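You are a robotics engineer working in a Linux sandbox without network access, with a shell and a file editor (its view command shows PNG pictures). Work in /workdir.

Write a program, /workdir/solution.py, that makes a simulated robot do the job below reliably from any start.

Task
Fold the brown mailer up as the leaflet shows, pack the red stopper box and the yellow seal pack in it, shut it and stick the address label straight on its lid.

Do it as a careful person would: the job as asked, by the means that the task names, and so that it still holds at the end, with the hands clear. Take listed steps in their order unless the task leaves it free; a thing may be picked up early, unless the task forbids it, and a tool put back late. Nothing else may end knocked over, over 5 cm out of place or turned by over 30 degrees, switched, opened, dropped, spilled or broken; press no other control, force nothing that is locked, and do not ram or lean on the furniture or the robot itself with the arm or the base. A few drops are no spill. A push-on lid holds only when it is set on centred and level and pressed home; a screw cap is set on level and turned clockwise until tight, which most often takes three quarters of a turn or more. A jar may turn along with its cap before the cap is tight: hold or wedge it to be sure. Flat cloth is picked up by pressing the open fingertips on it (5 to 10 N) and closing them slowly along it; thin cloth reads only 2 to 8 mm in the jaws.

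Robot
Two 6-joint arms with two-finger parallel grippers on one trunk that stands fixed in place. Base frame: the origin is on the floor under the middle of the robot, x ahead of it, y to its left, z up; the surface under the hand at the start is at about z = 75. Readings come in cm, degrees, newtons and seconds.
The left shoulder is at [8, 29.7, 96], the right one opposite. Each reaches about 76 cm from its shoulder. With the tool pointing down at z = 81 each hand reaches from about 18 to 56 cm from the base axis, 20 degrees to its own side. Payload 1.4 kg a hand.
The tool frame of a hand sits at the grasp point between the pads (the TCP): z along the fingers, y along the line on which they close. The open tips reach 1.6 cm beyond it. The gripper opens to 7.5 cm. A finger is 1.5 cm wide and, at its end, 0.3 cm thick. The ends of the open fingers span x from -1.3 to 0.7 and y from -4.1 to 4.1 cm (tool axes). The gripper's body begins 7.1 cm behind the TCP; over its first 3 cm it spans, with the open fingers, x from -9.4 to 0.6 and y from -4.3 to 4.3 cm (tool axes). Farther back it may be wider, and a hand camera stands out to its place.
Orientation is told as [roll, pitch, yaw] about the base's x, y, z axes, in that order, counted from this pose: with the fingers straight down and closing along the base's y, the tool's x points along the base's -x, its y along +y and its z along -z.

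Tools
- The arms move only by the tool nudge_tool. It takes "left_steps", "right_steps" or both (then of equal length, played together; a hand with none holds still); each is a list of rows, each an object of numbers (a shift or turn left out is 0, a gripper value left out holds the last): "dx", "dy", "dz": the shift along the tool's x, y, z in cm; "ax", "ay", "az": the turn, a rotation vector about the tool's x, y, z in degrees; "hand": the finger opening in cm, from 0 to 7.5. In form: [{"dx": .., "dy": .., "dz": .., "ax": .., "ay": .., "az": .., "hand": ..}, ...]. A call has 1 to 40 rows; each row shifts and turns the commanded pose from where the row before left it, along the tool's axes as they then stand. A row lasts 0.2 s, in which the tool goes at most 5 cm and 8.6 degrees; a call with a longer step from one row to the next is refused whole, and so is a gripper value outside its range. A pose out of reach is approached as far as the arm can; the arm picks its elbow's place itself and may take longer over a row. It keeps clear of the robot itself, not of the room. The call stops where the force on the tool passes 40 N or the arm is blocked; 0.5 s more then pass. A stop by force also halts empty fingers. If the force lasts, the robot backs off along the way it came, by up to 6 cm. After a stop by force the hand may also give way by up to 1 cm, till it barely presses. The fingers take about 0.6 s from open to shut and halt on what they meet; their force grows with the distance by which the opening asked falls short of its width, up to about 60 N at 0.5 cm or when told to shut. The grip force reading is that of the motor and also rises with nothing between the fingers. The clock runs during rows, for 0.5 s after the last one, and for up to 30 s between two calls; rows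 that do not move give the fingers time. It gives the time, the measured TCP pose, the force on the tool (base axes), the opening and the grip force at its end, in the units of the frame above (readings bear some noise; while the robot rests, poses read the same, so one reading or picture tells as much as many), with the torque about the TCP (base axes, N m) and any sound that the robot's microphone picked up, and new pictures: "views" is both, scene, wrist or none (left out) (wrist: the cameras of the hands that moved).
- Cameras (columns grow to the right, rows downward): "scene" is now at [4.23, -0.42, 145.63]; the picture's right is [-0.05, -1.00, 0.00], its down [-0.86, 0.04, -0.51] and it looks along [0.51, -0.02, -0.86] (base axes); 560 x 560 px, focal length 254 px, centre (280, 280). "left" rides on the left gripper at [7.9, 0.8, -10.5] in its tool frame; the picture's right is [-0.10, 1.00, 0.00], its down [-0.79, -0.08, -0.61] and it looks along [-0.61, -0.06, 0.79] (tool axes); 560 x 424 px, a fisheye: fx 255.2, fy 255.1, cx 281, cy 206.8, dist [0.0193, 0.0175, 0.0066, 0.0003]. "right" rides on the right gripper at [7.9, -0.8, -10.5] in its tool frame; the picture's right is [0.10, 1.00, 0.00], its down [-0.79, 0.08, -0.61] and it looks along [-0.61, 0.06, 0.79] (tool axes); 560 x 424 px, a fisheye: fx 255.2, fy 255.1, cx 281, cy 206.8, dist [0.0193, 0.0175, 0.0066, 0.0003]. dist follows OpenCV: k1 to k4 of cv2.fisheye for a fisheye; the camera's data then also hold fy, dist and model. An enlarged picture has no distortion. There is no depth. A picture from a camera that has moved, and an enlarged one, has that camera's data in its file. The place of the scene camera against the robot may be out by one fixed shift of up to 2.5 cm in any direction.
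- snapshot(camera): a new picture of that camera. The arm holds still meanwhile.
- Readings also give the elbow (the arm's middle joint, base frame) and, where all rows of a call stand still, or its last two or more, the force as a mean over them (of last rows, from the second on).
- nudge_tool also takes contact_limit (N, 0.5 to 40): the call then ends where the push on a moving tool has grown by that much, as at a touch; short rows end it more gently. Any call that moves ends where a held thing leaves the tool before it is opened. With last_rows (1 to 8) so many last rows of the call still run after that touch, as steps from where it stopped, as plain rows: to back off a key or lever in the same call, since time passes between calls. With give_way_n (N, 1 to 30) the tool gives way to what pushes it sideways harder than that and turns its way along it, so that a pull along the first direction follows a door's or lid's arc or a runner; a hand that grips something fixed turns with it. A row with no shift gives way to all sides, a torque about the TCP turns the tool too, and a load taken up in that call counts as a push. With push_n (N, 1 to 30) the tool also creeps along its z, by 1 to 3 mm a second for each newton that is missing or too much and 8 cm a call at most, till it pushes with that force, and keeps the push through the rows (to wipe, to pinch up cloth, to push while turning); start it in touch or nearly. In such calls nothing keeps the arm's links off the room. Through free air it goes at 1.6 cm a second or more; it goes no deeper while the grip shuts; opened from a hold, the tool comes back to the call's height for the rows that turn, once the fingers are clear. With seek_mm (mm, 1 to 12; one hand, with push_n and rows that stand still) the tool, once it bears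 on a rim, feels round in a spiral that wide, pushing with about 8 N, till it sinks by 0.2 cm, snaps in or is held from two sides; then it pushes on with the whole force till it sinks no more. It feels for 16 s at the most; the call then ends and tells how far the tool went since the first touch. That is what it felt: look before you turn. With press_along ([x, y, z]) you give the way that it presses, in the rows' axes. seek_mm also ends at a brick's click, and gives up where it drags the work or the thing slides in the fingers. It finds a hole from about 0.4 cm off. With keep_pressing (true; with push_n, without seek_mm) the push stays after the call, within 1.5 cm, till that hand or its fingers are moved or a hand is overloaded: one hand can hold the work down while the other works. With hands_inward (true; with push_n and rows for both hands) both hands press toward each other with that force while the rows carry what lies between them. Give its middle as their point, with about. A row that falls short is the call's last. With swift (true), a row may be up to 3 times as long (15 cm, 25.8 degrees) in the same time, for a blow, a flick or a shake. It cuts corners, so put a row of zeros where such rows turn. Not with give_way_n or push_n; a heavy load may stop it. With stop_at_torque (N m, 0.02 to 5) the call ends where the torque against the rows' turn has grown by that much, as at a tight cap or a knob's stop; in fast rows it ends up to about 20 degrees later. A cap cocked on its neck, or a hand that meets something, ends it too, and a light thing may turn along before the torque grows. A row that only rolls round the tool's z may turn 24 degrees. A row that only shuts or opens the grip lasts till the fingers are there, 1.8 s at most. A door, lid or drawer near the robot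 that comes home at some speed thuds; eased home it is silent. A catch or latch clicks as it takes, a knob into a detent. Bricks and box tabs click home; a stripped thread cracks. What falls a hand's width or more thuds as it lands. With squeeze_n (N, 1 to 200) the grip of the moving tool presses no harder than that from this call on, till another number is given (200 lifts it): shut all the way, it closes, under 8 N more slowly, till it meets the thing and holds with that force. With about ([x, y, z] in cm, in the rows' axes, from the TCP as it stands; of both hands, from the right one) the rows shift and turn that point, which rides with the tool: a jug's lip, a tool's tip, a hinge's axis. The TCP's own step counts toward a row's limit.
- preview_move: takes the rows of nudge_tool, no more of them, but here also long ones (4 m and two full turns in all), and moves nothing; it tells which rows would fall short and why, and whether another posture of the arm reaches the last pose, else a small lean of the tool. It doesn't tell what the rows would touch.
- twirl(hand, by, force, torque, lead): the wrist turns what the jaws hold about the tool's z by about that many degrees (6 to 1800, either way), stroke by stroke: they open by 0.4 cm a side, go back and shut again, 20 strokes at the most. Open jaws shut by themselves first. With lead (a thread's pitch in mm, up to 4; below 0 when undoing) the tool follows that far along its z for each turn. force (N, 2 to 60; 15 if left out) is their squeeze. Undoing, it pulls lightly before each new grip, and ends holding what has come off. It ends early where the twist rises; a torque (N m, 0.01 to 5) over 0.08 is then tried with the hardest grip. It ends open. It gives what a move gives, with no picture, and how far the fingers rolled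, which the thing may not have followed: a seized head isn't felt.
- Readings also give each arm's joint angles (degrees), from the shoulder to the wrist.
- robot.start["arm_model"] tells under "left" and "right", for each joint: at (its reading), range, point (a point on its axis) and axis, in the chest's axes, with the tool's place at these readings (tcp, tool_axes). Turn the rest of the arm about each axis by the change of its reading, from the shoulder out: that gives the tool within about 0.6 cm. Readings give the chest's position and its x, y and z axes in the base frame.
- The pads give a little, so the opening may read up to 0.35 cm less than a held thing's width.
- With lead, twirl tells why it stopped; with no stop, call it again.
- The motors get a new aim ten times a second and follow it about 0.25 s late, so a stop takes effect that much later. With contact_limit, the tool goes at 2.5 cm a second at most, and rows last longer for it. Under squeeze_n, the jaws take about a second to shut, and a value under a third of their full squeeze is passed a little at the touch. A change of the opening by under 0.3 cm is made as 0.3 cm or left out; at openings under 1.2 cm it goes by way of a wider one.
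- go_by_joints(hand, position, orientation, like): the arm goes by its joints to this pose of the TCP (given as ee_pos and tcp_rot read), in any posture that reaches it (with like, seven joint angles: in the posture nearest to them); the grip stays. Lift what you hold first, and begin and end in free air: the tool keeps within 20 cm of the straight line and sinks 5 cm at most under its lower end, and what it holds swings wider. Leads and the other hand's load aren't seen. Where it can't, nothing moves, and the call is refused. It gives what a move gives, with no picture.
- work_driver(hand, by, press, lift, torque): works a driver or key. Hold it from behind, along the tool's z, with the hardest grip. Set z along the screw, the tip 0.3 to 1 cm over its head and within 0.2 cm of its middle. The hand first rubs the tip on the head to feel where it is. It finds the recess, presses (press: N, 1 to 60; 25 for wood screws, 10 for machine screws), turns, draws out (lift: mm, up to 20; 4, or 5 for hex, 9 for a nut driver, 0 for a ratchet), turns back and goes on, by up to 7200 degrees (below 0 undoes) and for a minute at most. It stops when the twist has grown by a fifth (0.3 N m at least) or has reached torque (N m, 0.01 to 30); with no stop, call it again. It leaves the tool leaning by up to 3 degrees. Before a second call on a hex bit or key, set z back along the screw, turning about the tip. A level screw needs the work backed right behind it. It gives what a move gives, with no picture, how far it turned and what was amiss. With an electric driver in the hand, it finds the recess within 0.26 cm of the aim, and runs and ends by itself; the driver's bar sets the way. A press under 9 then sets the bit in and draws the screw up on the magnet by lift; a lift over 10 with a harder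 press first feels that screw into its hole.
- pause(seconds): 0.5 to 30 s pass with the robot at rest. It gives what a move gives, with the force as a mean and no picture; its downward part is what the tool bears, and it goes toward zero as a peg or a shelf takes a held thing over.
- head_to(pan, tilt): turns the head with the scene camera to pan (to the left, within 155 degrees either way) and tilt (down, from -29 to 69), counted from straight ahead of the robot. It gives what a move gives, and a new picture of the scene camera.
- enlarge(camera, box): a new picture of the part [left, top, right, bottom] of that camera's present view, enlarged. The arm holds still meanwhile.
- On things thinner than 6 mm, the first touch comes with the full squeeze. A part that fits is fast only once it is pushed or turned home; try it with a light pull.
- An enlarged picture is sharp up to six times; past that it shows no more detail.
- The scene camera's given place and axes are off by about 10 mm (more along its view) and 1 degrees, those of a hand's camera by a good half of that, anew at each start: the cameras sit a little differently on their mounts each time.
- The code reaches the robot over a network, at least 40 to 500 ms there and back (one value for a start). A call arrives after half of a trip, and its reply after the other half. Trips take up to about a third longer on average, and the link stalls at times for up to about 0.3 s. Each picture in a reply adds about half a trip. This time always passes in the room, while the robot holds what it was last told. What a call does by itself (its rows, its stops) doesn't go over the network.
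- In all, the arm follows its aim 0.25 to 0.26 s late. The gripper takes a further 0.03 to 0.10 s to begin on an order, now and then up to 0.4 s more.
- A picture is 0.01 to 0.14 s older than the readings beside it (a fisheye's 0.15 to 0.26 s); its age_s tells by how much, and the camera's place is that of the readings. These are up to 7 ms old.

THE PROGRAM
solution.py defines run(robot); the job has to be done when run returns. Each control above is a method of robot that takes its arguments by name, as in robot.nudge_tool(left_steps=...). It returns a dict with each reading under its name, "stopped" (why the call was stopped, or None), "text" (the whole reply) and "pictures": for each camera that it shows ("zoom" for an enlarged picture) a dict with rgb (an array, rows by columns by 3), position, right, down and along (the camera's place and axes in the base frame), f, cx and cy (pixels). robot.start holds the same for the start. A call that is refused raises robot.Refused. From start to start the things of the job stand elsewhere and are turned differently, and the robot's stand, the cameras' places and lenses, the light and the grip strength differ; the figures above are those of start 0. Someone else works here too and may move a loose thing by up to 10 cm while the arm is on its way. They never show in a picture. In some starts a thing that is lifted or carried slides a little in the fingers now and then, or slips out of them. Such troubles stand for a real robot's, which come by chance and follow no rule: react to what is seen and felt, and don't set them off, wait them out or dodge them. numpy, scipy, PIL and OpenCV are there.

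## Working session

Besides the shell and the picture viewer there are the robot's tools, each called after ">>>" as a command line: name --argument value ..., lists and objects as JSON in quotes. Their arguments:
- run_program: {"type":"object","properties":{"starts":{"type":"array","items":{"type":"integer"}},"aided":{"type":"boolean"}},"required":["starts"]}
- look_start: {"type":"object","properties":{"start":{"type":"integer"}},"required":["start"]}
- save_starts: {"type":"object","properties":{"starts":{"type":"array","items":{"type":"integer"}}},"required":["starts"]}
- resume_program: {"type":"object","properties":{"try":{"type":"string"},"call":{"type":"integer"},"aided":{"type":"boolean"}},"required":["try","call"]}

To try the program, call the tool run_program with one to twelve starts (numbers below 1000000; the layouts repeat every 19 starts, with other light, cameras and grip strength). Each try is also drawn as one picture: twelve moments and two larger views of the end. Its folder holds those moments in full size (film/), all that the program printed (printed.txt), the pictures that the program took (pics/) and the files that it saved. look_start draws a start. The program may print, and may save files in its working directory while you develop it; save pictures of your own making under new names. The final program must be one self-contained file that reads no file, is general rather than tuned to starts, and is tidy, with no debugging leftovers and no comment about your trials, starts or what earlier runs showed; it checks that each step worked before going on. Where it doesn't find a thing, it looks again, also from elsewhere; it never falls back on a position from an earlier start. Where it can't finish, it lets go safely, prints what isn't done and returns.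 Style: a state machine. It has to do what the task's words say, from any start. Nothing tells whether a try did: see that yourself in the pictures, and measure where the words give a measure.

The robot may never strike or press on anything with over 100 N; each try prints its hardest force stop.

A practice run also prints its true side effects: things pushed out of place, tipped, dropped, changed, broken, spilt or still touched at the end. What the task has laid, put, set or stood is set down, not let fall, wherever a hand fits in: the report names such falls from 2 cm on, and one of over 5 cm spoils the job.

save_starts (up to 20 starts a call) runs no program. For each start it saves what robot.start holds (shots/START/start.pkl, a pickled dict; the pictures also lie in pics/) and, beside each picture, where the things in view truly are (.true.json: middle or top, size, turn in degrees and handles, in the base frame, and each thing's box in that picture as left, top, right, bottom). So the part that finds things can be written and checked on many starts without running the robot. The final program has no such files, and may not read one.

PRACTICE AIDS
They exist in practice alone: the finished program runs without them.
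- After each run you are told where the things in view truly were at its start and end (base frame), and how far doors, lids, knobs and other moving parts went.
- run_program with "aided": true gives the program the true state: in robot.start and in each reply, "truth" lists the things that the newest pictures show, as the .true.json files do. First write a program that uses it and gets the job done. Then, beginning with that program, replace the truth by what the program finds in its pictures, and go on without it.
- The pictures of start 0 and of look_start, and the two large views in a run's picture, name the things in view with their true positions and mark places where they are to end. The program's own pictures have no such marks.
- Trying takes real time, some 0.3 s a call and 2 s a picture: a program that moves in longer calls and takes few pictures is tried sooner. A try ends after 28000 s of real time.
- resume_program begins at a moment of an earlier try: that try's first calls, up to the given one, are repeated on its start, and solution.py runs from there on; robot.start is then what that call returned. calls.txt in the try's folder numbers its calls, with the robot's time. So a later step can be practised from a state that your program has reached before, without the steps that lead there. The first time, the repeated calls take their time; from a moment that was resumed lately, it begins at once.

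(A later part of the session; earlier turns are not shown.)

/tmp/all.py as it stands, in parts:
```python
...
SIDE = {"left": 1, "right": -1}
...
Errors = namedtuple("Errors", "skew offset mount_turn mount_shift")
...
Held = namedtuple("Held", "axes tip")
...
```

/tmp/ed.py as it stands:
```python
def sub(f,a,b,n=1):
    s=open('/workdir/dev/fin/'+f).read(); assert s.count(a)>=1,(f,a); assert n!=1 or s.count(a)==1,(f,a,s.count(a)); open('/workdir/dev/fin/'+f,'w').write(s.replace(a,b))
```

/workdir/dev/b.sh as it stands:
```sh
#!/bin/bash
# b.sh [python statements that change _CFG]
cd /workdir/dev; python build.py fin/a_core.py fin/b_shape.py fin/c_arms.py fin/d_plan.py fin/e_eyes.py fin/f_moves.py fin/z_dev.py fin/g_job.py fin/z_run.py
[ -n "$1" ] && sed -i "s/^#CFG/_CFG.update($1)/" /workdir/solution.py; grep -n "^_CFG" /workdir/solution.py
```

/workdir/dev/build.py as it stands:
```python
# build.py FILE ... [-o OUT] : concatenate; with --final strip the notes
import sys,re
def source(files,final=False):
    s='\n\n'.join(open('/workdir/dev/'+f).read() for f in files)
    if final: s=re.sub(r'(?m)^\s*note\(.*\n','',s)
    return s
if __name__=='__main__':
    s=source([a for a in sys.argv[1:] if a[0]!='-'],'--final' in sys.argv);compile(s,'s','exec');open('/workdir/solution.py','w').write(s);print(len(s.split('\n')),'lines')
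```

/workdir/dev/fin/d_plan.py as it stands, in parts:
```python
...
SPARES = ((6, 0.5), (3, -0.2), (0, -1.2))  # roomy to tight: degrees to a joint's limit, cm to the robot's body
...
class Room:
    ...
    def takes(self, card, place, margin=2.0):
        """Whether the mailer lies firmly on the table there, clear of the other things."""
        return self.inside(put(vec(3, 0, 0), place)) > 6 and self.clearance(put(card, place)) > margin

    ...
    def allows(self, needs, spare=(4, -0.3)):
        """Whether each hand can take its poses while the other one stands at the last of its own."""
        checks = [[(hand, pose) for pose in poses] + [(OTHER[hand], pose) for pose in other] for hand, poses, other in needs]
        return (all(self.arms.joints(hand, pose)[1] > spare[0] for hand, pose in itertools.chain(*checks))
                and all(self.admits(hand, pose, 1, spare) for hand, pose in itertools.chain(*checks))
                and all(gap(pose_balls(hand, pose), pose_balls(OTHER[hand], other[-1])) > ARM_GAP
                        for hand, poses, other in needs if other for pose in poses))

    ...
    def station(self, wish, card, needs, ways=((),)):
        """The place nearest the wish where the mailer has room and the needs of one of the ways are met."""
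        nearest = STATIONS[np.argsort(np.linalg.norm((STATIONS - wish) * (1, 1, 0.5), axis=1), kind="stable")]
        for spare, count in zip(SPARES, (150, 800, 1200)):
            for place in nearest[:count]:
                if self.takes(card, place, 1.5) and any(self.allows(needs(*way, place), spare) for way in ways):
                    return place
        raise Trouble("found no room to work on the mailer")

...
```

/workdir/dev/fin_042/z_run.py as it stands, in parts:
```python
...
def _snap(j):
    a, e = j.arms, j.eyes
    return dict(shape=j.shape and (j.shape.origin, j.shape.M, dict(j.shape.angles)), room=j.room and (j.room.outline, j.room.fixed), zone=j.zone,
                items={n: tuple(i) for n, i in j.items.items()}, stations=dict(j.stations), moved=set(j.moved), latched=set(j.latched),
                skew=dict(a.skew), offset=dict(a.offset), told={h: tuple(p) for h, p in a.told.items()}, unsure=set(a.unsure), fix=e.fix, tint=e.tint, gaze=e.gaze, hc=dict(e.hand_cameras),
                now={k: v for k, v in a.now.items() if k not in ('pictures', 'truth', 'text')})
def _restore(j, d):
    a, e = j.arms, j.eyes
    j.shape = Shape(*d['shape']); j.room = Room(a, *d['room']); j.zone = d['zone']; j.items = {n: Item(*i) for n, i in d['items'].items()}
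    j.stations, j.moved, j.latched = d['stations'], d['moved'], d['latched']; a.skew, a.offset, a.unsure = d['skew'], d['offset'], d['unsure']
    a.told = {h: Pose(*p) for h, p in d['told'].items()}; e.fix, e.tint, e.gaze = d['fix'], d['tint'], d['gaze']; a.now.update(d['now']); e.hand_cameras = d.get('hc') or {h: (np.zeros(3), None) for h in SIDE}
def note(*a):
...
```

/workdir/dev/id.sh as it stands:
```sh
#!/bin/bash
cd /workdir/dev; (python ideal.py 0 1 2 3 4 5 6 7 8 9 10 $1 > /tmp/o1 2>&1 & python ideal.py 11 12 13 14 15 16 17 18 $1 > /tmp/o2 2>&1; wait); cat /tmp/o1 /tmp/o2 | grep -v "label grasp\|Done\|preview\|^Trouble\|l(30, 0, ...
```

```bash
cd /workdir/dev; cat > /tmp/e1.py <<'E'
exec(open('/tmp/ed.py').read())
sub('d_plan.py','''        for spare, count in zip(SPARES, (150, 800, 1200)):
            for place in nearest[:count]:
                if self.takes(card, place, 1.5) and any(self.allows(needs(*way, place), spare) for way in ways):
                    return place
''','''        free = (place for place in nearest[:1200] if self.takes(card, place, 1.5))
        for spare, count, places in zip(SPARES, (250, 800, 1200), itertools.tee(free, len(SPARES))):
            for place in itertools.islice(places, count):
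                if any(self.allows(needs(*way, place), spare) for way in ways):
                    return place
''')
sub('z_run.py',"hc=dict(e.hand_cameras)","hc={h: tuple(x) if isinstance(x, tuple) else x for h, x in e.hand_cameras.items()}")
E
python /tmp/e1.py; cat fin/e_eyes.py
```

```text
GAZES = ((0, 62), (22, 56), (-22, 56), (0, 48))
UNFIXED = (np.eye(3), np.zeros(3))
Sighting = namedtuple("Sighting", "pose camera turn seen tip tint")
Errors = namedtuple("Errors", "skew offset mount_turn mount_shift")
USUAL_ERRORS = Errors(vec(0.5, 0.2, 0.3, 3.5, 2, 2), vec(0.15, 0.15, 0.12), vec(0.35, 0.35, 0.35), vec(0.45, 0.3, 0.45))


def disc(radius):
    return cv2.getStructuringElement(cv2.MORPH_ELLIPSE, (2 * int(radius + 0.5) + 1,) * 2)


def ground(low, high, cell, height=0.0):
    """A grid of points over the table."""
    ticks = [np.arange(a, b, cell) for a, b in zip(low, high)]
    return np.stack(np.meshgrid(*ticks, [TABLE + height], indexing="ij"), -1)[:, :, 0]


def outside_of(outline, pixels):
    """How far each pixel lies outside the convex hull of the outline's points."""
    hull = outline[cv2.convexHull(outline.astype(np.float32), returnPoints=False)[:, 0]]
    normals = (np.roll(hull, -1, 0) - hull) @ vec((0, -1), (1, 0))
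    normals /= np.linalg.norm(normals, axis=1, keepdims=True) + 1e-9
    return (pixels @ normals.T - (hull * normals).sum(1)).max(1)


def overlay(view, mask, points, corners_at, guesses):
    """Move a convex thing, from the best of the guesses, till it covers what the mask shows at the points.

    Gives its parameters and the share of overlap.
    """
    pixels, shown = view.project(points), view.sample(mask.astype(np.float32), points[None])[0]

    def cover(x, blur):
        return expit(-outside_of(view.project(corners_at(x)), pixels) / view.scale(points[0]) / blur)

    x = min(guesses, key=lambda guess: np.abs(cover(guess, 0.3) - shown).sum())
    for blur in (0.3, 0.08):
        x = least_squares(lambda x: cover(x, blur) - shown, x, max_nfev=15, x_scale="jac").x
    covered = cover(x, 0.02)
    return x, np.minimum(covered, shown).sum() / max(np.maximum(covered, shown).sum(), 1)


def fingertip_seen(view, pose):
    """The direction (tool axes) in which a hand's camera shows the tip of the shut fingers."""
    corner, across = pose.p + pose.R @ LOW_CORNER, pose.R[:, 1]
    out = unit(np.cross(across, corner - view.position))
    out *= np.sign(out @ pose.R[:, 2])
    a, b = np.meshgrid(np.arange(-2.5, 1.5, 0.04), np.arange(-1.6, 1.61, 0.04), indexing="ij")
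    shifts = a[..., None] * out + b[..., None] * across
    light = view.sample(view.light, corner + shifts)
    parts, _ = ndimage.label(light < np.percentile(light, (8, 70)).mean())
    finger = parts == np.bincount(parts[0][parts[0] > 0], minlength=1).argmax()
    top = np.flatnonzero(finger.any(1))[-4:]
    error = shifts[top][finger[top]].mean(0) + 0.06 * out
    return unit(corner + error - view.position) @ pose.R if np.linalg.norm(error) < 1.3 else None


def true_camera(hand, errors, reading, position):
    """How a hand's camera, said to be at position, is truly turned against its data, and where it is."""
    p, R, _ = bent(hand, reading, errors.skew)
    return (R @ from_rotvec(errors.mount_turn) @ reading.R.T,
            p + errors.offset + R @ ((position - reading.p) @ reading.R + errors.mount_shift))


def sighting_misfit(hand, errors, sightings, origin, M):
    """How badly an arm's errors suit what is usual, and what its camera saw of a blank at origin, turned by M."""
    # Skewed joints or not, the motors tell the place of fingertips that point down in front of their shoulder.
    upright = Pose(vec(40, 30 * SIDE[hand], 85), turn(EY, -5) @ DOWN)
    p, R, _ = bent(hand, upright, errors.skew)
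    off = p + errors.offset - upright.p + (R - upright.R) @ TIP + (0.1, 0, 0.07)
    misfits = [error / usual for error, usual in zip(errors._replace(offset=off), USUAL_ERRORS)]
    for one in sightings:
        T, position = true_camera(hand, errors, one.pose, one.camera)
        misfits += [(position - origin - M @ one.seen) / 0.2, rotvec(T.T @ M @ one.turn) / 0.35]
        if one.tip is not None:
            ray = LOW_CORNER - (one.camera - one.pose.p) @ one.pose.R - errors.mount_shift
            misfits.append(np.cross(ray @ from_rotvec(errors.mount_turn), one.tip) / 0.12)
    return np.concatenate(misfits)


def colour_of(view, name):
    """How much each pixel has the item's colour, from 0 to 1."""
    red, yellow = np.moveaxis(view.hues, 2, 0)
    if name.startswith("red"):
        return np.clip((red - 1.2 * np.abs(yellow) - 0.03) / 0.25, 0, 1)
    return np.clip((yellow - 1.6 * np.abs(red) - 0.03) / 0.25, 0, 1)


def in_sight(view, grid, mailer):
    """Where neither the robot nor the mailer hides a grid of points."""
    points = grid.reshape(-1, 3)
    return (view.shows(points) & (mailer.first_hit(view.position, points)[1] < 0)).reshape(grid.shape[:2])


class Patch:
    """The piece of a picture round a spot where an item may be.

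    Glare can turn an item's top white, so it is known by its outline and by the colour of its sides.
    """
    CELL, HALF = 0.1, 14

    def __init__(self, view, name, centre, mailer):
        grid = ground(centre[:2] - self.HALF, centre[:2] + self.HALF - self.CELL / 2, self.CELL, 3)
        self.centre, self.eye, self.corner = vec(*centre[:2], 0), view.position, grid[0, 0]
        self.logs, self.colour = view.sample(view.logs, grid), view.sample(colour_of(view, name), grid)
        seen = ndimage.binary_erosion(in_sight(view, grid[2::5, 2::5], mailer), border_value=1)
        self.seen = np.kron(seen, np.ones((5, 5), np.float32))
        light = self.logs.mean(2)
        bright = np.clip((light - min(np.median(light) + 0.1, 5.3)) / 0.15, 0, 1) * (view.sample(view.brown, grid) < 0.7)
        self.top = cv2.morphologyEx(np.maximum(self.colour, bright), cv2.MORPH_CLOSE, disc(5))

    def cells(self, points):
        rays = points - self.eye
        spots = self.eye[:2] + rays[..., :2] * (self.corner[2] - self.eye[2]) / rays[..., 2:]
        return tuple(np.clip((spots - self.corner[:2]) / self.CELL + 0.5, 0, len(self.seen) - 1).astype(int).T)

    def mean(self, values, cells, weights):
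        """The mean of what is seen, where that is at least half."""
        weights = np.broadcast_to(weights, values.T.shape)
        seen = self.seen[cells].T * weights
        return (values.T * seen).sum(1) / np.maximum(seen.sum(1), 0.5 * weights.sum(1) + 1e-6)

    def share(self, image, points, weights=1.0):
        cells = self.cells(points)
        return self.mean(image[cells], cells, weights)

    def edge(self, points, across, weights):
        inner, outer = self.cells(points - across), self.cells(points + across)
        change = np.abs(self.logs[inner] - self.logs[outer]).max(2)
        return self.mean(change / (change + 0.08), outer, weights)

    def likeness(self, size, spots, yaw, width):
        """How much the picture looks like a block with that yaw at each of the spots."""
        outline = np.c_[rectangle(-size[0] / 2, size[0] / 2, -size[1] / 2, size[1] / 2), np.zeros(4)] @ turn(EZ, yaw).T
        sides = [(np.linspace(a, b, int(np.linalg.norm(b - a) / 0.8) + 2)[1:-1], unit(np.cross(b - a, EZ)))
                 for a, b in zip(outline, np.roll(outline, -1, 0))]
        out = np.vstack([np.broadcast_to(normal, points.shape) for points, normal in sides])
        foot, up = np.vstack([points for points, _ in sides]) + spots[:, None] + EZ * TABLE, EZ * size[2]
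        facing = np.maximum(((self.eye - foot) * out).sum(2), 0)
        rim, inset = foot + (facing == 0)[..., None] * up, foot + up - (0.2 + width) * out
        edges = self.edge(np.hstack([rim, foot + up]), width * np.vstack([out, out]),
                          np.hstack([np.ones_like(facing), 0.4 * (facing > 0)]))
        coloured = np.maximum(self.share(self.colour, foot + up / 2, facing), self.share(self.colour, inset))
        return (edges * np.minimum(0.3 + coloured, 1) + 0.5 * (self.share(self.top, inset) - 1)
                - 0.3 * self.share(self.colour, rim + (0.3 + width) * out))

    def fit(self, sizes, widths=(0.4, 0.25, 0.25, 0.15)):
        """The item of one of these sizes that suits the picture best, and how well it does."""
        fits = []
        for i, size in enumerate(sizes):
            place, steps, turns = self.centre, np.arange(-4.8, 5, 0.6), np.arange(-90, 90, 10)
            for width in (0.4, *widths):
                spots = vec(*place[:2], 0) + [(a, b, 0) for a in steps for b in steps]
                worths = np.array([self.likeness(size, spots, place[2] + angle, width) for angle in turns])
                worths -= 0.005 * np.linalg.norm(spots - self.centre, axis=1)
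                j, k = np.unravel_index(worths.argmax(), worths.shape)
                place = vec(*spots[k, :2], place[2] + turns[j])
                steps, turns = np.linspace(-1.5, 1.5, 7) * width, np.linspace(-25, 25, 9) * width
            fits.append((Item(place, size), worths.max() - 0.1 * i))
        return max(fits, key=lambda fit: fit[1])


def lying(name):
    """An item's sizes when it lies flat and when it stands on its long side."""
    length, width, thickness = SIZES[name]
    return (length, width, thickness), (length, thickness, width)


class Eyes:
    """The cameras, and how to find the things of the job in their pictures."""

    def __init__(self, arms):
        self.arms, self.fix, self.tint, self.overview = arms, UNFIXED, None, None
        self.gaze, self.hand_cameras = GAZES[0], {}

    def view(self, picture):
        return View(picture, self.fix, self.arms.cover(), self.tint)

    def wide(self, gaze=None):
        pan, tilt = gaze or self.gaze
        picture = self.arms.call("head_to", pan=pan, tilt=tilt)["pictures"]["scene"]
        if self.tint is None:
            self.tint = View(picture, self.fix).tint
        self.overview = self.view(picture)
        return self.overview

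    def search(self, finder, *arguments):
        """Try a finder on a new wide picture and, if need be, with the head turned elsewhere."""
        for gaze in dict.fromkeys((self.gaze, *GAZES)):
            self.wide(gaze)
            found = finder(*arguments)
            if found is not None:
                break
        if gaze != self.gaze:
            self.wide()
        return found

    def close(self, point, size):
        """An enlarged picture, size cm wide, round a point."""
        half = min(round(size / 2 * self.overview.scale(point)), 279)
        left, top = (int(x) for x in np.clip(self.overview.project(point) - half, 0, 559 - 2 * half))
        reply = self.arms.call("enlarge", camera="scene", box=[left, top, left + 2 * half, top + 2 * half])
        return self.view(reply["pictures"]["zoom"])

    def correct(self, T, start, end):
        """Put the camera right, so that what it showed at start it shows at end, turned by T."""
        R, shift = self.fix
        self.fix = T @ R, T @ (shift - start) + end
        self.overview = View(self.overview.picture, self.fix, self.overview.arms, self.tint)

    def find_blank(self):
        """The flat blank. Its size and flatness also tell the camera's height and tilt."""
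        worth, shape = locate(self.overview, Shape(vec(38, 2, TABLE), np.eye(3), {}), 20, range(-180, 180, 5))
        if worth < 0.25:
            return None
        view = self.close(shape.origin + 8 * shape.M[:, 0], 68)
        shape = refine(view, shape, (3, 3, 2, 1, 1, 4), {}, (1.0, 0.6, 0.4, 0.25, 0.15, 0.1))[0]
        note("blank", worth, share_met(view, shape), shape.origin, rotvec(shape.M))
        if share_met(view, shape) < 0.3:
            return None
        T = from_rotvec(np.degrees(np.cross(shape.M[:, 2], EZ)))
        origin = (view.position + T @ (shape.origin - view.position)) * vec(1, 1, 0) + EZ * TABLE
        self.correct(T, shape.origin, origin)
        return Shape(origin, turn(EZ, heading(T @ shape.M[:, 0])), {})

    def sight(self, hand, blank):
        """What a hand's camera tells over the flat blank: how the hand is truly turned and shifted."""
        pose = self.arms.reading(hand)
        view = View(self.arms.call("snapshot", camera=hand)["pictures"][hand], UNFIXED, self.arms.cover())
        shapes = [blank, locate(view, blank, 6, range(-9, 10, 3))[1]]
        shapes = [refine(view, s, (2, 2, 1, 4, 4, 4), {}, (1.5, 1.2, 1, 0.8, 0.6, 0.4, 0.25))[0] for s in shapes]
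        shapes = [refine(view, s, (2, 2, 2, 4, 4, 4), {}, (0.25, 0.15, 0.1, 0.1))[0] for s in shapes]
        shape = max(shapes, key=lambda s: agreement(view, s))
        T = blank.M @ shape.M.T
        note("sight", hand, share_met(view, shape), rotvec(T), T @ (pose.p - shape.origin) + blank.origin - pose.p)
        if share_met(view, shape) < 0.35 or np.linalg.norm(rotvec(T)) > 12:
            return None
        return Sighting(pose, view.position, T, T @ (view.position - shape.origin), fingertip_seen(view, pose), view.tint)

    def calibrate(self, sightings, blank):
        """Put the hands' readings and the cameras right, so that they agree. Gives the shift and turn of the scene."""
        def split(x):
            return {hand: Errors(*np.split(part, (6, 9, 12))) for hand, part in zip(SIDE, np.split(x[3:], 2))}

        def misfit(x):
            return np.concatenate([x[:3] / (1.5, 1.5, 0.7)] + [
                sighting_misfit(hand, errors, sightings[hand], blank.origin + (x[0], x[1], 0), turn(EZ, x[2]))
                for hand, errors in split(x).items()])

        x = least_squares(misfit, np.zeros(33), loss="soft_l1", f_scale=2, max_nfev=12).x
        for hand, errors in split(x).items():
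            self.arms.skew[hand], self.arms.offset[hand] = errors.skew, errors.offset
            self.hand_cameras[hand] = errors, sightings[hand][0].tint
            note("calibrated", hand, *errors, x[:3], np.abs(misfit(x)).max())
        self.correct(turn(EZ, x[2]), blank.origin, blank.origin + (x[0], x[1], 0))
        return x[:3]

    def item_near(self, name, mailer, centre):
        for _ in range(2):
            item, worth = Patch(self.close(vec(*centre[:2], TABLE), 26), name, centre, mailer).fit(lying(name))
            note("item", name, item.place, item.size[2], worth)
            if worth < 0.4 or np.abs(item.place[:2] - centre[:2]).max() < 4:
                break
            centre = item.place
        return item if worth > 0.6 else None

    def item_below(self, hand, name, mailer, item):
        """Where a hand's camera shows an item against the fingers, if it shows it near its expected place."""
        picture = self.arms.call("snapshot", camera=hand)["pictures"][hand]
        errors, tint = self.hand_cameras[hand]
        T, position = true_camera(hand, errors, self.arms.reading(hand), picture["position"])
        view = View(picture, (T, position - T @ picture["position"]), self.arms.cover(), tint)
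        seen, worth = Patch(view, name, item.place, mailer).fit([item.size], (0.4, 0.25, 0.25))
        off = (seen.place - item.place) @ turn(EZ, item.place[2])
        off[2] = wrap(2 * off[2]) / 2
        note("below", name, item.place, off, worth)
        if worth < 0.6 or not near(off, 0, (3.5, 3, 15)):
            return None
        return item._replace(place=item.place + turn(EZ, item.place[2]) @ (off * (0.7, 1, 1)))

    def find_item(self, name, mailer):
        """An item, on the table or in the mailer."""
        view, grid = self.overview, ground((15, -50), (90, 60), 0.5, 1)
        colour = view.sample(colour_of(view, name), grid) * in_sight(view, grid, mailer)
        blobs = ndimage.gaussian_filter(colour, 3) - 1.5 * ndimage.gaussian_filter(colour, 12)
        peaks = (blobs == ndimage.maximum_filter(blobs, 17)) & (blobs > 0.01)
        fits = [Patch(view, name, spot, mailer).fit(lying(name)[:1], ()) for spot in grid[peaks][np.argsort(-blobs[peaks])[:5]]]
        for guess, worth in sorted(fits, key=lambda fit: -fit[1])[:3]:
            item = worth > 0.25 and self.item_near(name, mailer, guess.place)
            if item:
                return item
        return None

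    def paper_at(self, view, points, corners_at, guesses):
        """Fit the label to the white paper that the picture shows at the points."""
        points = points[view.shows(points)]
        if len(points) < 500:
            return guesses[0], 0
        paper = np.percentile(view.sample(view.light, points[None]), 95)
        mask = ndimage.binary_fill_holes((view.light > paper - 0.3) & (view.brown < 0.6)).astype(np.uint8)
        mask = cv2.morphologyEx(mask, cv2.MORPH_CLOSE, disc(0.5 * view.scale(points[0])))
        return overlay(view, ndimage.binary_fill_holes(mask), points, corners_at, guesses)

    def find_label(self):
        """The label's place on its feeder; its heading runs from its free end to the feeder."""
        grid = ground((22, -62), (78, 20), 0.5, FEEDER[2])
        light, best = self.overview.sample(self.overview.light, grid), (0, None)
        cells = ground((-11, -11), (11.1, 11.1), 0.5) - EZ * TABLE
        for yaw in range(-80, 81, 10):
            along, across, _ = np.moveaxis(cells @ turn(EZ, yaw), 2, 0)
            paper = (np.abs(along) < LABEL[0] / 2) & (np.abs(across) < LABEL[1] / 2)
            feeder = (np.abs(along - 2) < 7) & (np.abs(across) < 5.5) & ~paper
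            template = paper / paper.sum() - feeder / feeder.sum()
            score = cv2.matchTemplate(light, template.astype(np.float32), cv2.TM_CCORR)
            if score.max() > best[0]:
                best = score.max(), vec(*grid[22:, 22:][np.unravel_index(score.argmax(), score.shape)][:2], yaw)
        worth, place = best
        if worth < 0.5:
            return None
        view = self.close(put(EZ * FEEDER[2], place), 24)
        points = put(ground((-6.5, -5), (6.5, 5), 0.15, FEEDER[2] - TABLE).reshape(-1, 3), place)
        place, overlap = self.paper_at(view, points, lambda x: put(corners(LABEL, FEEDER[2]), x), [place])
        note("label", worth, place, overlap)
        return place if overlap > 0.8 else None

    def label_at(self, middle, M):
        """How a label expected at middle with axes M lies in its plane (shift and turn), and how well that fits."""
        points = (ground((-6, -4.5), (6, 4.5), 0.15).reshape(-1, 3) - EZ * TABLE) @ M.T + middle
        return self.paper_at(self.close(middle, 20), points,
                             lambda x: (put(corners(LABEL), x) - EZ * TABLE) @ M.T + middle, [np.zeros(3)])

    def map_room(self, blank, items, label):
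        """The table's outline, and points on all that stands on it and is not to be moved."""
        view, cell = self.overview, 0.5
        grid = ground((17.5, -70), (88, 65), cell)
        pixels = view.project(grid.reshape(-1, 3))

        def round_about(points, margin):
            near = outside_of(view.project(points), pixels) < margin * view.scale(points[0])
            return near.reshape(grid.shape[:2])

        logs = view.sample(view.logs, grid)
        steep = sum(ndimage.gaussian_gradient_magnitude(logs[..., i], 0.8) for i in range(3)) > 0.13
        red, yellow = np.moveaxis(view.sample(cv2.GaussianBlur(view.hues, (0, 0), 1.5), grid), 2, 0)
        gray = (np.abs(red + yellow) < 0.33) & (np.abs(red - yellow) < 0.11)
        loose = ndimage.binary_dilation((blank.first_hit(view.position, grid.reshape(-1, 3))[0] >= 0)
                                        .reshape(gray.shape), disc(4))
        parts, _ = ndimage.label(ndimage.binary_opening(gray & ~steep, disc(2)))
        feeder = vec(*put(vec(4.15, 0, 0), label)[:2], label[2])
        beside = ndimage.binary_dilation(loose, disc(3))

        def parts_at(seeds):
            return np.isin(parts, np.flatnonzero(np.bincount(parts[seeds & (parts > 0)], minlength=1) > 20))

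        table = parts_at(beside & (grid[..., 0] > blank.origin[0]))
        (front, right, _), (back, left, _) = np.percentile(grid[table], (0.2, 99.8), axis=0) + vec((-1,), (1,))
        beside |= round_about(put(corners(FEEDER), feeder), 5) & (grid[..., 0] < feeder[0])
        table |= parts_at(beside & (grid[..., 0] > front + 2))
        right = min(right, grid[table][:, 1].min())
        for item in items:
            loose |= round_about(put(corners(item.size), item.place), 3)
        unknown = ~(table | loose | round_about(put(corners(FEEDER), feeder), 2.5))
        unknown &= view.shows(grid.reshape(-1, 3)).reshape(table.shape) & (grid[..., 0] > front + 3)
        unknown = ndimage.binary_opening(unknown & (grid[..., 1] < left - 3) & (grid[..., 0] < back), disc(5))
        rim = unknown & ~ndimage.binary_erosion(unknown, disc(1)) & (np.indices(unknown.shape).sum(0) % 2 == 0)
        low = ndimage.binary_dilation(red > 0.6, disc(14))
        fixed = [block_points(feeder, feeder[2], FEEDER), put(corners(LABEL, FEEDER[2]), label)]
        fixed += [grid[rim & (~low | (z < 4))] + EZ * z for z in np.arange(0, 26, 1.75)]
        return Room(self.arms, rectangle(front, back, right, left), np.vstack(fixed))
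```

```bash
cd /workdir/dev; cat > /tmp/e1.py <<'E'
exec(open('/tmp/ed.py').read())
sub('z_run.py',"hc={h: tuple(x) if isinstance(x, tuple) else x for h, x in e.hand_cameras.items()}","hc={h: (tuple(x), t) for h, (x, t) in e.hand_cameras.items()}")
sub('z_run.py',"e.hand_cameras = d.get('hc') or {h: (np.zeros(3), None) for h in SIDE}","e.hand_cameras = {h: (Errors(*x), t) for h, (x, t) in d['hc'].items()}")
sub('z_run.py',"latched=set(j.latched),","latched=set(j.latched), label=j.label and tuple(j.label),")
sub('z_run.py',"j.stations, j.moved, j.latched = d['stations'], d['moved'], d['latched'];","j.stations, j.moved, j.latched = d['stations'], d['moved'], d['latched']; j.label = d['label'] and Held(*d['label']);")
E
python /tmp/e1.py; ./b.sh "troubles=4,until=1150"; cd /workdir; python -c "import solution"; cd dev; time ./id.sh
```

```text
2723 lines
2687:_CFG = dict(stop=None, troubles=4, resume=None, until=1500)
2688:_CFG.update(troubles=4,until=1150)

 0; stations [35,2,0] [41,4,0] [36,0,0] [43,6,0] [39,2,0] [42,7,0]; plan 0.7s; scoop right ('right', 25); t 820 calls 244 cpu 17 bodyr shut_lid/fold_wings/lower_lid -0.5;
 1; stations [35,2,0] [43,4,0] [37,0,0] [44,6,0] [39,0,0] [44,6,0]; plan 1.1s; shove (('back', 1), ('front', -1)) [35,2,0]; scoop right ('right', 25); t 863 calls 252 cpu 16 ;
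 2; stations [35,2,0] [43,2,0] [37,1,0] [44,6,0] [40,1,0] [46,8,0]; plan 1.1s; scoop right ('right', 25); aside red stopper box l(0, 0, 0, 0, 0) [23.8,29.3,-47] [29.5,26,-49.7]; t 920 calls 283 cpu 16 ;
 3; stations [35,2,0] [43,2,0] [36,1,0] [43,7,0] [39,1,0] [43,7,0]; plan 0.7s; shove (('front', 1), ('back', -1)) [35,2,0]; scoop right ('right', 25); t 882 calls 262 cpu 15 ;
 4; stations [34,2,0] [43,3,0] [34,2,5] [44,6,0] [37,2,5] [44,6,0]; plan 1.1s; scoop right ('right', 35); t 843 calls 253 cpu 15 ;
 5; stations [35,2,0] [43,2,0] [36,0,0] [43,7,0] [39,0,0] [43,7,0]; plan 0.5s; scoop right ('right', 25); t 887 calls 273 cpu 15 ;
 6; stations [31,4,-5] [39,3,5] [37,2,5] [44,5,0] [39,3,5] [43,5,-5]; plan 7.8s; aside red stopper box l(30, 0, 0, -10, 0) [20.7,21.5,-82] [28,38,60]; scoop right ('right', 25); t 864 calls 263 cpu 21 bodyl fold_back_ears/clear/put_aside -1.5; card raise_front_wall/start_front_wall 1.0; card raise_front_wall 1.0; card fold_front_ears 1.0; card fold_front_ears/haul_by_ear/haul 1.0;
 7; stations [35,2,0] [43,2,0] [34,-1,0] [43,7,5] [37,-1,0] [43,7,5]; plan 2.1s; scoop right ('right', 25); aside yellow seal pack l(45, 0, -22, 0, 0) [64.3,23.8,73] [64,24.5,-5.4]; t 869 calls 264 cpu 17 ;
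 8; stations [35,2,0] [43,2,0] [36,0,0] [43,5,0] [39,0,0] [42,8,0]; plan 1.7s; shove (('back', 1), ('front', -1)) [35,2,0]; scoop right ('right', 25); t 897 calls 271 cpu 16 fixedr fold_back_ears/together 0.5;
 9; stations [35,2,0] [43,2,0] [37,1,0] [43,6,0] [40,1,0] [43,6,0]; plan 0.7s; scoop right ('right', 25); aside yellow seal pack l(52, 0, 0, 0, 0) [71.4,25.8,-42] [67,26,-3.8]; t 867 calls 264 cpu 15 ;
 10; stations [35,2,0] [43,2,0] [35,-1,0] [43,6,5] [38,-1,0] [43,6,5]; plan 2.1s; scoop right ('right', 25); t 896 calls 273 cpu 16 ;
 11; stations [35,2,0] [43,4,0] [36,1,0] [43,7,0] [39,3,0] [43,9,0]; plan 0.6s; scoop right ('right', 25); aside red stopper box l(45, 0, -12, 0, 0) [69.1,27,55] [67,27.5,-2.3]; t 876 calls 264 cpu 16 Jl shut_lid/fold_wings/leave_wing -0.5;
 12; stations [35,2,0] [43,2,0] [37,0,0] [43,7,0] [40,0,0] [42,7,0]; plan 0.4s; shove (('front', -1), ('back', 1)) [36.7,-1.2,-106.5]; aside yellow seal pack l(38, 1, 0, 0, 0) [62,17.2,-81] [62.5,24.5,-5.6]; shove (('front', -1), ('back', 1)) [43,6.7,-107.4]; shove (('front', 1), ('back', -1)) [35,2,0]; scoop right ('right', 25); t 974 calls 288 cpu 19 bodyl shut_lid/fold_wings/leave_wing -0.6;
 13; stations [31,5,-10] [40,7,0] [37,3,5] [44,7,0] [38,5,5] [41,7,-5]; plan 36.3s; scoop left ('left', 25); t 884 calls 272 cpu 51 ;
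 14; stations [33,4,0] [42,2,0] [37,0,0] [43,7,5] [40,0,0] [43,7,0]; plan 4.0s; scoop right ('right', 25); t 854 calls 264 cpu 17 ;
 15; stations [34,5,0] [39,8,5] [36,4,5] [43,7,5] [37,5,5] [43,14,5]; plan 12.0s; shove (('back', 1), ('front', -1)) [34,5,0]; scoop left ('left', 25); t 904 calls 271 cpu 28 ;
 16; stations [35,2,0] [43,2,0] [36,0,0] [43,7,0] [39,0,0] [43,8,0]; plan 0.4s; shove (('wing', 1), ('wing', -1)) [35,2,0]; scoop right ('right', 25); t 871 calls 262 cpu 14 ;
 17; stations [35,2,0] [43,2,0] [36,0,0] [43,7,0] [39,0,0] [43,7,0]; plan 0.6s; aside yellow seal pack l(52, 3, 17, 0, 0) [75.7,12.2,-44] [65.5,27.5,17.6]; scoop right ('right', 25); t 887 calls 273 cpu 14 ;
 18; stations [35,2,0] [43,2,0] [37,0,0] [44,6,0] [40,0,0] [44,6,0]; plan 0.8s; shove (('back', 1), ('front', -1)) [35,2,0]; scoop right ('right', 25); t 893 calls 270 cpu 14 ;
real	2m59.633s
user	5m49.761s
sys	0m0.738s
```

```bash
cd /workdir/dev; ls /workdir/runs | tail -22 | tr '\n' ' '; time python rp.py 043_start390 2>&1 | tail -20
```

```text
042_start382 042_start384 042_start386 042_start387 042_start389 042_start390 042_start391 042_start392 042_start393 042_start395 042_start397 043_start381 043_start382 043_start384 043_start390 043_start391 043_start397 044_start381 044_start384 044_start390 044_start391 044_start392 043_start390
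     calibrated left [-0.1,-0.0,-0.0,-1.6,-1.7,3.2] [-0.8,0.8,-0.0] [0.1,0.1,-0.1] [0.5,-0.1,-0.5] [-0.7,0.1,0.4] 1.85
     calibrated right [0.3,-0.0,0.0,0.8,0.9,-3.7] [0.2,0.3,-0.2] [0.1,0.1,-0.1] [-0.2,-0.0,0.3] [-0.7,0.1,0.4] 1.85
     label 1.00 [46.7,-42.3,-25.1] 0.97
     item yellow seal pack [43.0,25.2,5.0] 1.80 0.87
     item red stopper box [47.1,13.6,-28.4] 2.80 0.88
     stations [35.0,2.0,0.0] [43.0,2.0,0.0] [35.0,-1.0,0.0] [43.0,6.0,5.0] [38.0,-1.0,0.0] [43.0,6.0,5.0]
     8s
real	0m8.978s
user	0m12.108s
sys	0m0.774s
```

>>> run_program --starts '[570,573,575,578,584,586,588,574,576,580,582,583]' --aided true

```text
start 570: the program ran to its end; ended at 734 s after 360 calls; force stops 0; side effects: none; picture: runs/045_start570/film.png
truly, at the start (base frame, cm): brown mailer middle [40.1, 8.4, 75.1], turned -108.0 degrees; red stopper box middle [49.1, 37.3, 76.4], turned -15.0 degrees; brown mailer inside top [40.5, 8.3, 75.3], turned -108.0 degrees; yellow seal pack middle [61.6, 29.8, 75.9], turned -156.0 degrees; address label middle [45.8, -37.6, 82.5], turned -66.0 degrees; brown mailer right front ear middle [27.2, -0.3, 75.1], turned to -0.0 degrees (shut 90.0, open 0.0); brown mailer right wall top middle [34.8, -8.0, 75.1], turned to 0.0 degrees (shut 90.0, open 0.0); brown mailer right inner wall middle [33.6, -11.7, 75.1], turned to 0.0 degrees (shut 90.0, open 0.0); brown mailer right outer wall middle [36.0, -4.3, 75.1], turned to 0.0 degrees (shut 90.0, open 0.0); brown mailer front wall middle [31.0, 11.4, 75.1], turned to 0.0 degrees (shut 90.0, open 0.0); brown mailer left front ear middle [34.9, 23.0, 75.1], turned to -0.0 degrees (shut 90.0, open 0.0); brown mailer right back ear middle [45.4, -6.2, 75.1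], turned to 0.0 degrees (shut 90.0, open 0.0); brown mailer left outer wall middle [44.3, 21.1, 75.1], turned to 0.0 degrees (shut 90.0, open 0.0); brown mailer left wall top middle [45.5, 24.8, 75.1], turned to 0.0 degrees (shut 90.0, open 0.0); brown mailer left inner wall middle [46.7, 28.5, 75.1], turned to 0.0 degrees (shut 90.0, open 0.0); brown mailer back wall middle [49.4, 5.4, 75.1], turned to -0.0 degrees (shut 90.0, open 0.0)
truly, at the end (base frame, cm): brown mailer middle [40.7, 7.6, 75.1], turned -88.0 degrees; red stopper box middle [41.1, 10.9, 76.7], turned 2.0 degrees; address label middle [41.3, 5.8, 82.2], turned -88.0 degrees; brown mailer left wall top middle [40.4, 17.1, 82.3], turned to 83.2 degrees (shut 90.0, open 0.0); label feeder middle [49.5, -36.0, 78.7], turned -66.0 degrees; brown mailer left outer wall middle [40.4, 17.4, 78.7], turned to 89.7 degrees (shut 90.0, open 0.0); brown mailer left inner wall middle [40.4, 16.7, 78.8], turned to 96.2 degrees (shut 90.0, open 0.0); brown mailer left lid wing middle [40.5, 16.3, 79.4], turned to 89.2 degrees (shut 90.0, open 0.0); red scrap tray middle [46.5, -57.0, 76.7], turned -90.0 degrees; brown mailer front wall middle [34.5, 7.4, 78.7], turned to 89.3 degrees (shut 90.0, open 0.0); brown mailer tuck flap middle [34.8, 7.4, 78.6], turned to 88.5 degrees (shut 90.0, open 0.0); brown mailer lid middle [40.8, 7.6, 82.0], turned to 91.2 degrees (shut 90.0, open 0.0)
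truly, parts that move: brown mailer right front ear turns from 90 (shut) to 0 (open) degrees: -0 at the start, -77.3 to 158.1 on the way, 89.5 at the end; brown mailer right wall top turns from 90 (shut) to 0 (open) degrees: 0 at the start, 0 to 99.4 on the way, 85.1 at the end; brown mailer right inner wall turns from 90 (shut) to 0 (open) degrees: 0 at the start, 0 to 109.4 on the way, 94.3 at the end; brown mailer right outer wall turns from 90 (shut) to 0 (open) degrees: 0 at the start, -0.3 to 90.3 on the way, 89.6 at the end; brown mailer front wall turns from 90 (shut) to 0 (open) degrees: 0 at the start, 0 to 161.1 on the way, 89.3 at the end; brown mailer left front ear turns from 90 (shut) to 0 (open) degrees: -0 at the start, -77.3 to 158.7 on the way, 89.6 at the end; brown mailer right back ear turns from 90 (shut) to 0 (open) degrees: 0 at the start, 0 to 172 on the way, 89.6 at the end; brown mailer left outer wall turns from 90 (shut) to 0 (open) degrees: 0 at the start, -1 to 90.3 on the way, 89.7 at the end
Done. The label lies 1 degrees off straight.

start 573: the program ran to its end; ended at 149 s after 77 calls; force stops 1, the hardest at 40 N; side effects: none; picture: runs/045_start573/film.png
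truly, at the start (base frame, cm): brown mailer middle [44.3, 1.6, 75.1], turned 158.0 degrees; red stopper box middle [55.6, 21.4, 76.4], turned -169.0 degrees; brown mailer inside top [44.1, 1.2, 75.3], turned 158.0 degrees; yellow seal pack middle [39.7, 36.7, 75.9], turned 28.0 degrees; address label middle [55.5, -35.9, 82.5], turned -112.0 degrees; brown mailer right lid wing middle [26.5, -12.0, 75.1], turned to 0.0 degrees (shut 90.0, open 0.0); brown mailer lid middle [37.0, -16.2, 75.1], turned to -0.0 degrees (shut 90.0, open 0.0); brown mailer right back ear middle [29.3, -2.6, 75.1], turned to 0.0 degrees (shut 90.0, open 0.0); brown mailer back wall middle [40.6, -7.4, 75.1], turned to -0.0 degrees (shut 90.0, open 0.0); brown mailer tuck flap middle [33.6, -24.7, 75.1], turned to -0.0 degrees (shut 90.0, open 0.0); brown mailer right outer wall middle [31.8, 6.7, 75.1], turned to 0.0 degrees (shut 90.0, open 0.0); brown mailer left lid wing middle [47.6, -20.5, 75.1], turned to 0.0 degrees (shut 90.0, open 0.0); brown mailer right wall top middle [28.2, 8.1, 75.1], turned to 0.0 degrees (shut 90.0, open 0.0); brown mailer left back ear middle [52.0, -11.9, 75.1], turned to 0.0 degrees (shut 90.0, open 0.0); brown mailer right inner wall middle [24.7, 9.5, 75.1], turned to 0.0 degrees (shut 90.0, open 0.0); brown mailer right front ear middle [36.5, 15.1, 75.1], turned to -0.0 degrees (shut 90.0, open 0.0)
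truly, at the end (base frame, cm): brown mailer middle [37.7, 9.0, 75.2], turned -119.0 degrees; red stopper box middle [64.5, 30.1, 76.4], turned 140.0 degrees; brown mailer inside top [38.1, 8.8, 75.3], turned -119.0 degrees; yellow seal pack middle [53.7, 37.8, 75.9], turned -31.0 degrees; address label middle [55.5, -35.9, 82.5], turned -112.0 degrees; brown mailer left front ear middle [35.4, 24.4, 75.2], turned to 0.0 degrees (shut 90.0, open 0.0); brown mailer front wall middle [29.3, 13.7, 75.2], turned to 0.1 degrees (shut 90.0, open 0.0); brown mailer left inner wall middle [48.1, 27.4, 75.2], turned to 0.0 degrees (shut 90.0, open 0.0); brown mailer left wall top middle [46.2, 24.0, 75.2], turned to 0.1 degrees (shut 90.0, open 0.0); brown mailer left outer wall middle [44.3, 20.6, 75.2], turned to -0.0 degrees (shut 90.0, open 0.0); brown mailer right inner wall middle [27.3, -9.4, 75.2], turned to 0.1 degrees (shut 90.0, open 0.0); red scrap tray middle [46.5, -62.0, 76.7], turned -90.0 degrees; brown mailer right wall top middle [29.2, -6.1, 75.2], turned to 0.1 degrees (shut 90.0, open 0.0); label feeder middle [59.3, -37.4, 78.7], turned -112.0 degrees; brown mailer right front ear middle [23.4, 3.0, 75.2], turned to 0.3 degrees (shut 90.0, open 0.0)
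truly, parts that move: brown mailer right lid wing turns from 90 (shut) to 0 (open) degrees: 0 at the start, 0 to 0.2 on the way, 0.2 at the end; brown mailer lid turns from 90 (shut) to 0 (open) degrees: -0 at the start, -0 to -0 on the way, -0 at the end; brown mailer right back ear turns from 90 (shut) to 0 (open) degrees: 0 at the start, 0 to 0.1 on the way, 0.1 at the end; brown mailer back wall turns from 90 (shut) to 0 (open) degrees: -0 at the start, -0 to -0 on the way, 0 at the end; brown mailer tuck flap turns from 90 (shut) to 0 (open) degrees: -0 at the start, -0 to 0.3 on the way, 0.3 at the end; brown mailer right outer wall turns from 90 (shut) to 0 (open) degrees: 0 at the start, 0 to 0 on the way, -0 at the end; brown mailer left lid wing turns from 90 (shut) to 0 (open) degrees: 0 at the start, 0 to 0 on the way, 0 at the end; brown mailer right wall top turns from 90 (shut) to 0 (open) degrees: 0 at the start, 0 to 0.1 on the way, 0.1 at the end
Trouble in fold_back_ears: stopped in row 38 (right hand): the force on the tool passed its limit at 40 N (the readings are from after the stop); the commanded pose is now the measured one
Trouble in fold_back_ears: the mailer does not look as it should
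Trouble in fold_back_ears: the mailer does not look as it should
Trouble in fold_back_ears: the mailer does not look as it should

start 575: the program ran to its end; ended at 843 s after 380 calls; force stops 0; side effects: none; picture: runs/045_start575/film.png
truly, at the start (base frame, cm): brown mailer middle [26.0, -8.1, 75.1], turned -108.0 degrees; red stopper box middle [47.2, 12.9, 76.4], turned -14.0 degrees; brown mailer inside top [26.3, -8.2, 75.3], turned -108.0 degrees; yellow seal pack middle [35.5, 28.3, 75.9], turned -163.0 degrees; address label middle [40.5, -40.8, 82.5], turned -73.0 degrees; brown mailer right back ear middle [31.2, -22.8, 75.1], turned to 0.0 degrees (shut 90.0, open 0.0); brown mailer left outer wall middle [30.2, 4.6, 75.1], turned to 0.0 degrees (shut 90.0, open 0.0); brown mailer left wall top middle [31.4, 8.3, 75.1], turned to 0.0 degrees (shut 90.0, open 0.0); brown mailer left front ear middle [20.8, 6.5, 75.1], turned to -0.0 degrees (shut 90.0, open 0.0); brown mailer left inner wall middle [32.6, 11.9, 75.1], turned to 0.0 degrees (shut 90.0, open 0.0); brown mailer right lid wing middle [40.7, -25.0, 75.1], turned to 0.0 degrees (shut 90.0, open 0.0); brown mailer right outer wall middle [21.7, -20.8, 75.1], turned to 0.0 degrees (shut 90.0, open 0.0); brown mailer back wall middle [35.2, -11.2, 75.1], turned to -0.0 degrees (shut 90.0, open 0.0); brown mailer right wall top middle [20.5, -24.5, 75.1], turned to 0.0 degrees (shut 90.0, open 0.0); brown mailer left back ear middle [38.9, 0.5, 75.1], turned to 0.0 degrees (shut 90.0, open 0.0); brown mailer lid middle [44.2, -14.2, 75.1], turned to -0.0 degrees (shut 90.0, open 0.0)
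truly, at the end (base frame, cm): brown mailer middle [42.3, 6.4, 75.1], turned -86.0 degrees; red stopper box middle [42.5, 9.6, 76.7], turned 5.0 degrees; address label middle [43.2, 4.8, 82.2], turned -84.0 degrees; label feeder middle [44.0, -39.8, 78.7], turned -73.0 degrees; brown mailer left wall top middle [41.7, 15.9, 82.3], turned to 88.3 degrees (shut 90.0, open 0.0); brown mailer left outer wall middle [41.6, 16.2, 78.7], turned to 89.6 degrees (shut 90.0, open 0.0); brown mailer left inner wall middle [41.7, 15.5, 78.8], turned to 91.2 degrees (shut 90.0, open 0.0); red scrap tray middle [41.5, -67.0, 76.7], turned -90.0 degrees; brown mailer front wall middle [36.1, 6.0, 78.7], turned to 89.3 degrees (shut 90.0, open 0.0); brown mailer tuck flap middle [36.4, 6.0, 78.6], turned to 88.5 degrees (shut 90.0, open 0.0); brown mailer lid middle [42.3, 6.4, 82.0], turned to 91.2 degrees (shut 90.0, open 0.0)
truly, parts that move: brown mailer right back ear turns from 90 (shut) to 0 (open) degrees: 0 at the start, 0 to 165.5 on the way, 89.6 at the end; brown mailer left outer wall turns from 90 (shut) to 0 (open) degrees: 0 at the start, -0.7 to 90.3 on the way, 89.6 at the end; brown mailer left wall top turns from 90 (shut) to 0 (open) degrees: 0 at the start, 0 to 99.4 on the way, 88.3 at the end; brown mailer left front ear turns from 90 (shut) to 0 (open) degrees: -0 at the start, -74.9 to 157.2 on the way, 89.5 at the end; brown mailer left inner wall turns from 90 (shut) to 0 (open) degrees: 0 at the start, 0 to 106.9 on the way, 91.2 at the end; brown mailer right lid wing turns from 90 (shut) to 0 (open) degrees: 0 at the start, 0 to 94.7 on the way, 89.1 at the end; brown mailer right outer wall turns from 90 (shut) to 0 (open) degrees: 0 at the start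, -0.1 to 90.3 on the way, 89.7 at the end; brown mailer back wall turns from 90 (shut) to 0 (open) degrees: -0 at the start, -0.8 to 91.1 on the way, 91.1 at the end
Done. The label lies 2 degrees off straight.

start 578: the program ran to its end; ended at 898 s after 403 calls; force stops 0; side effects: none; picture: runs/045_start578/film.png
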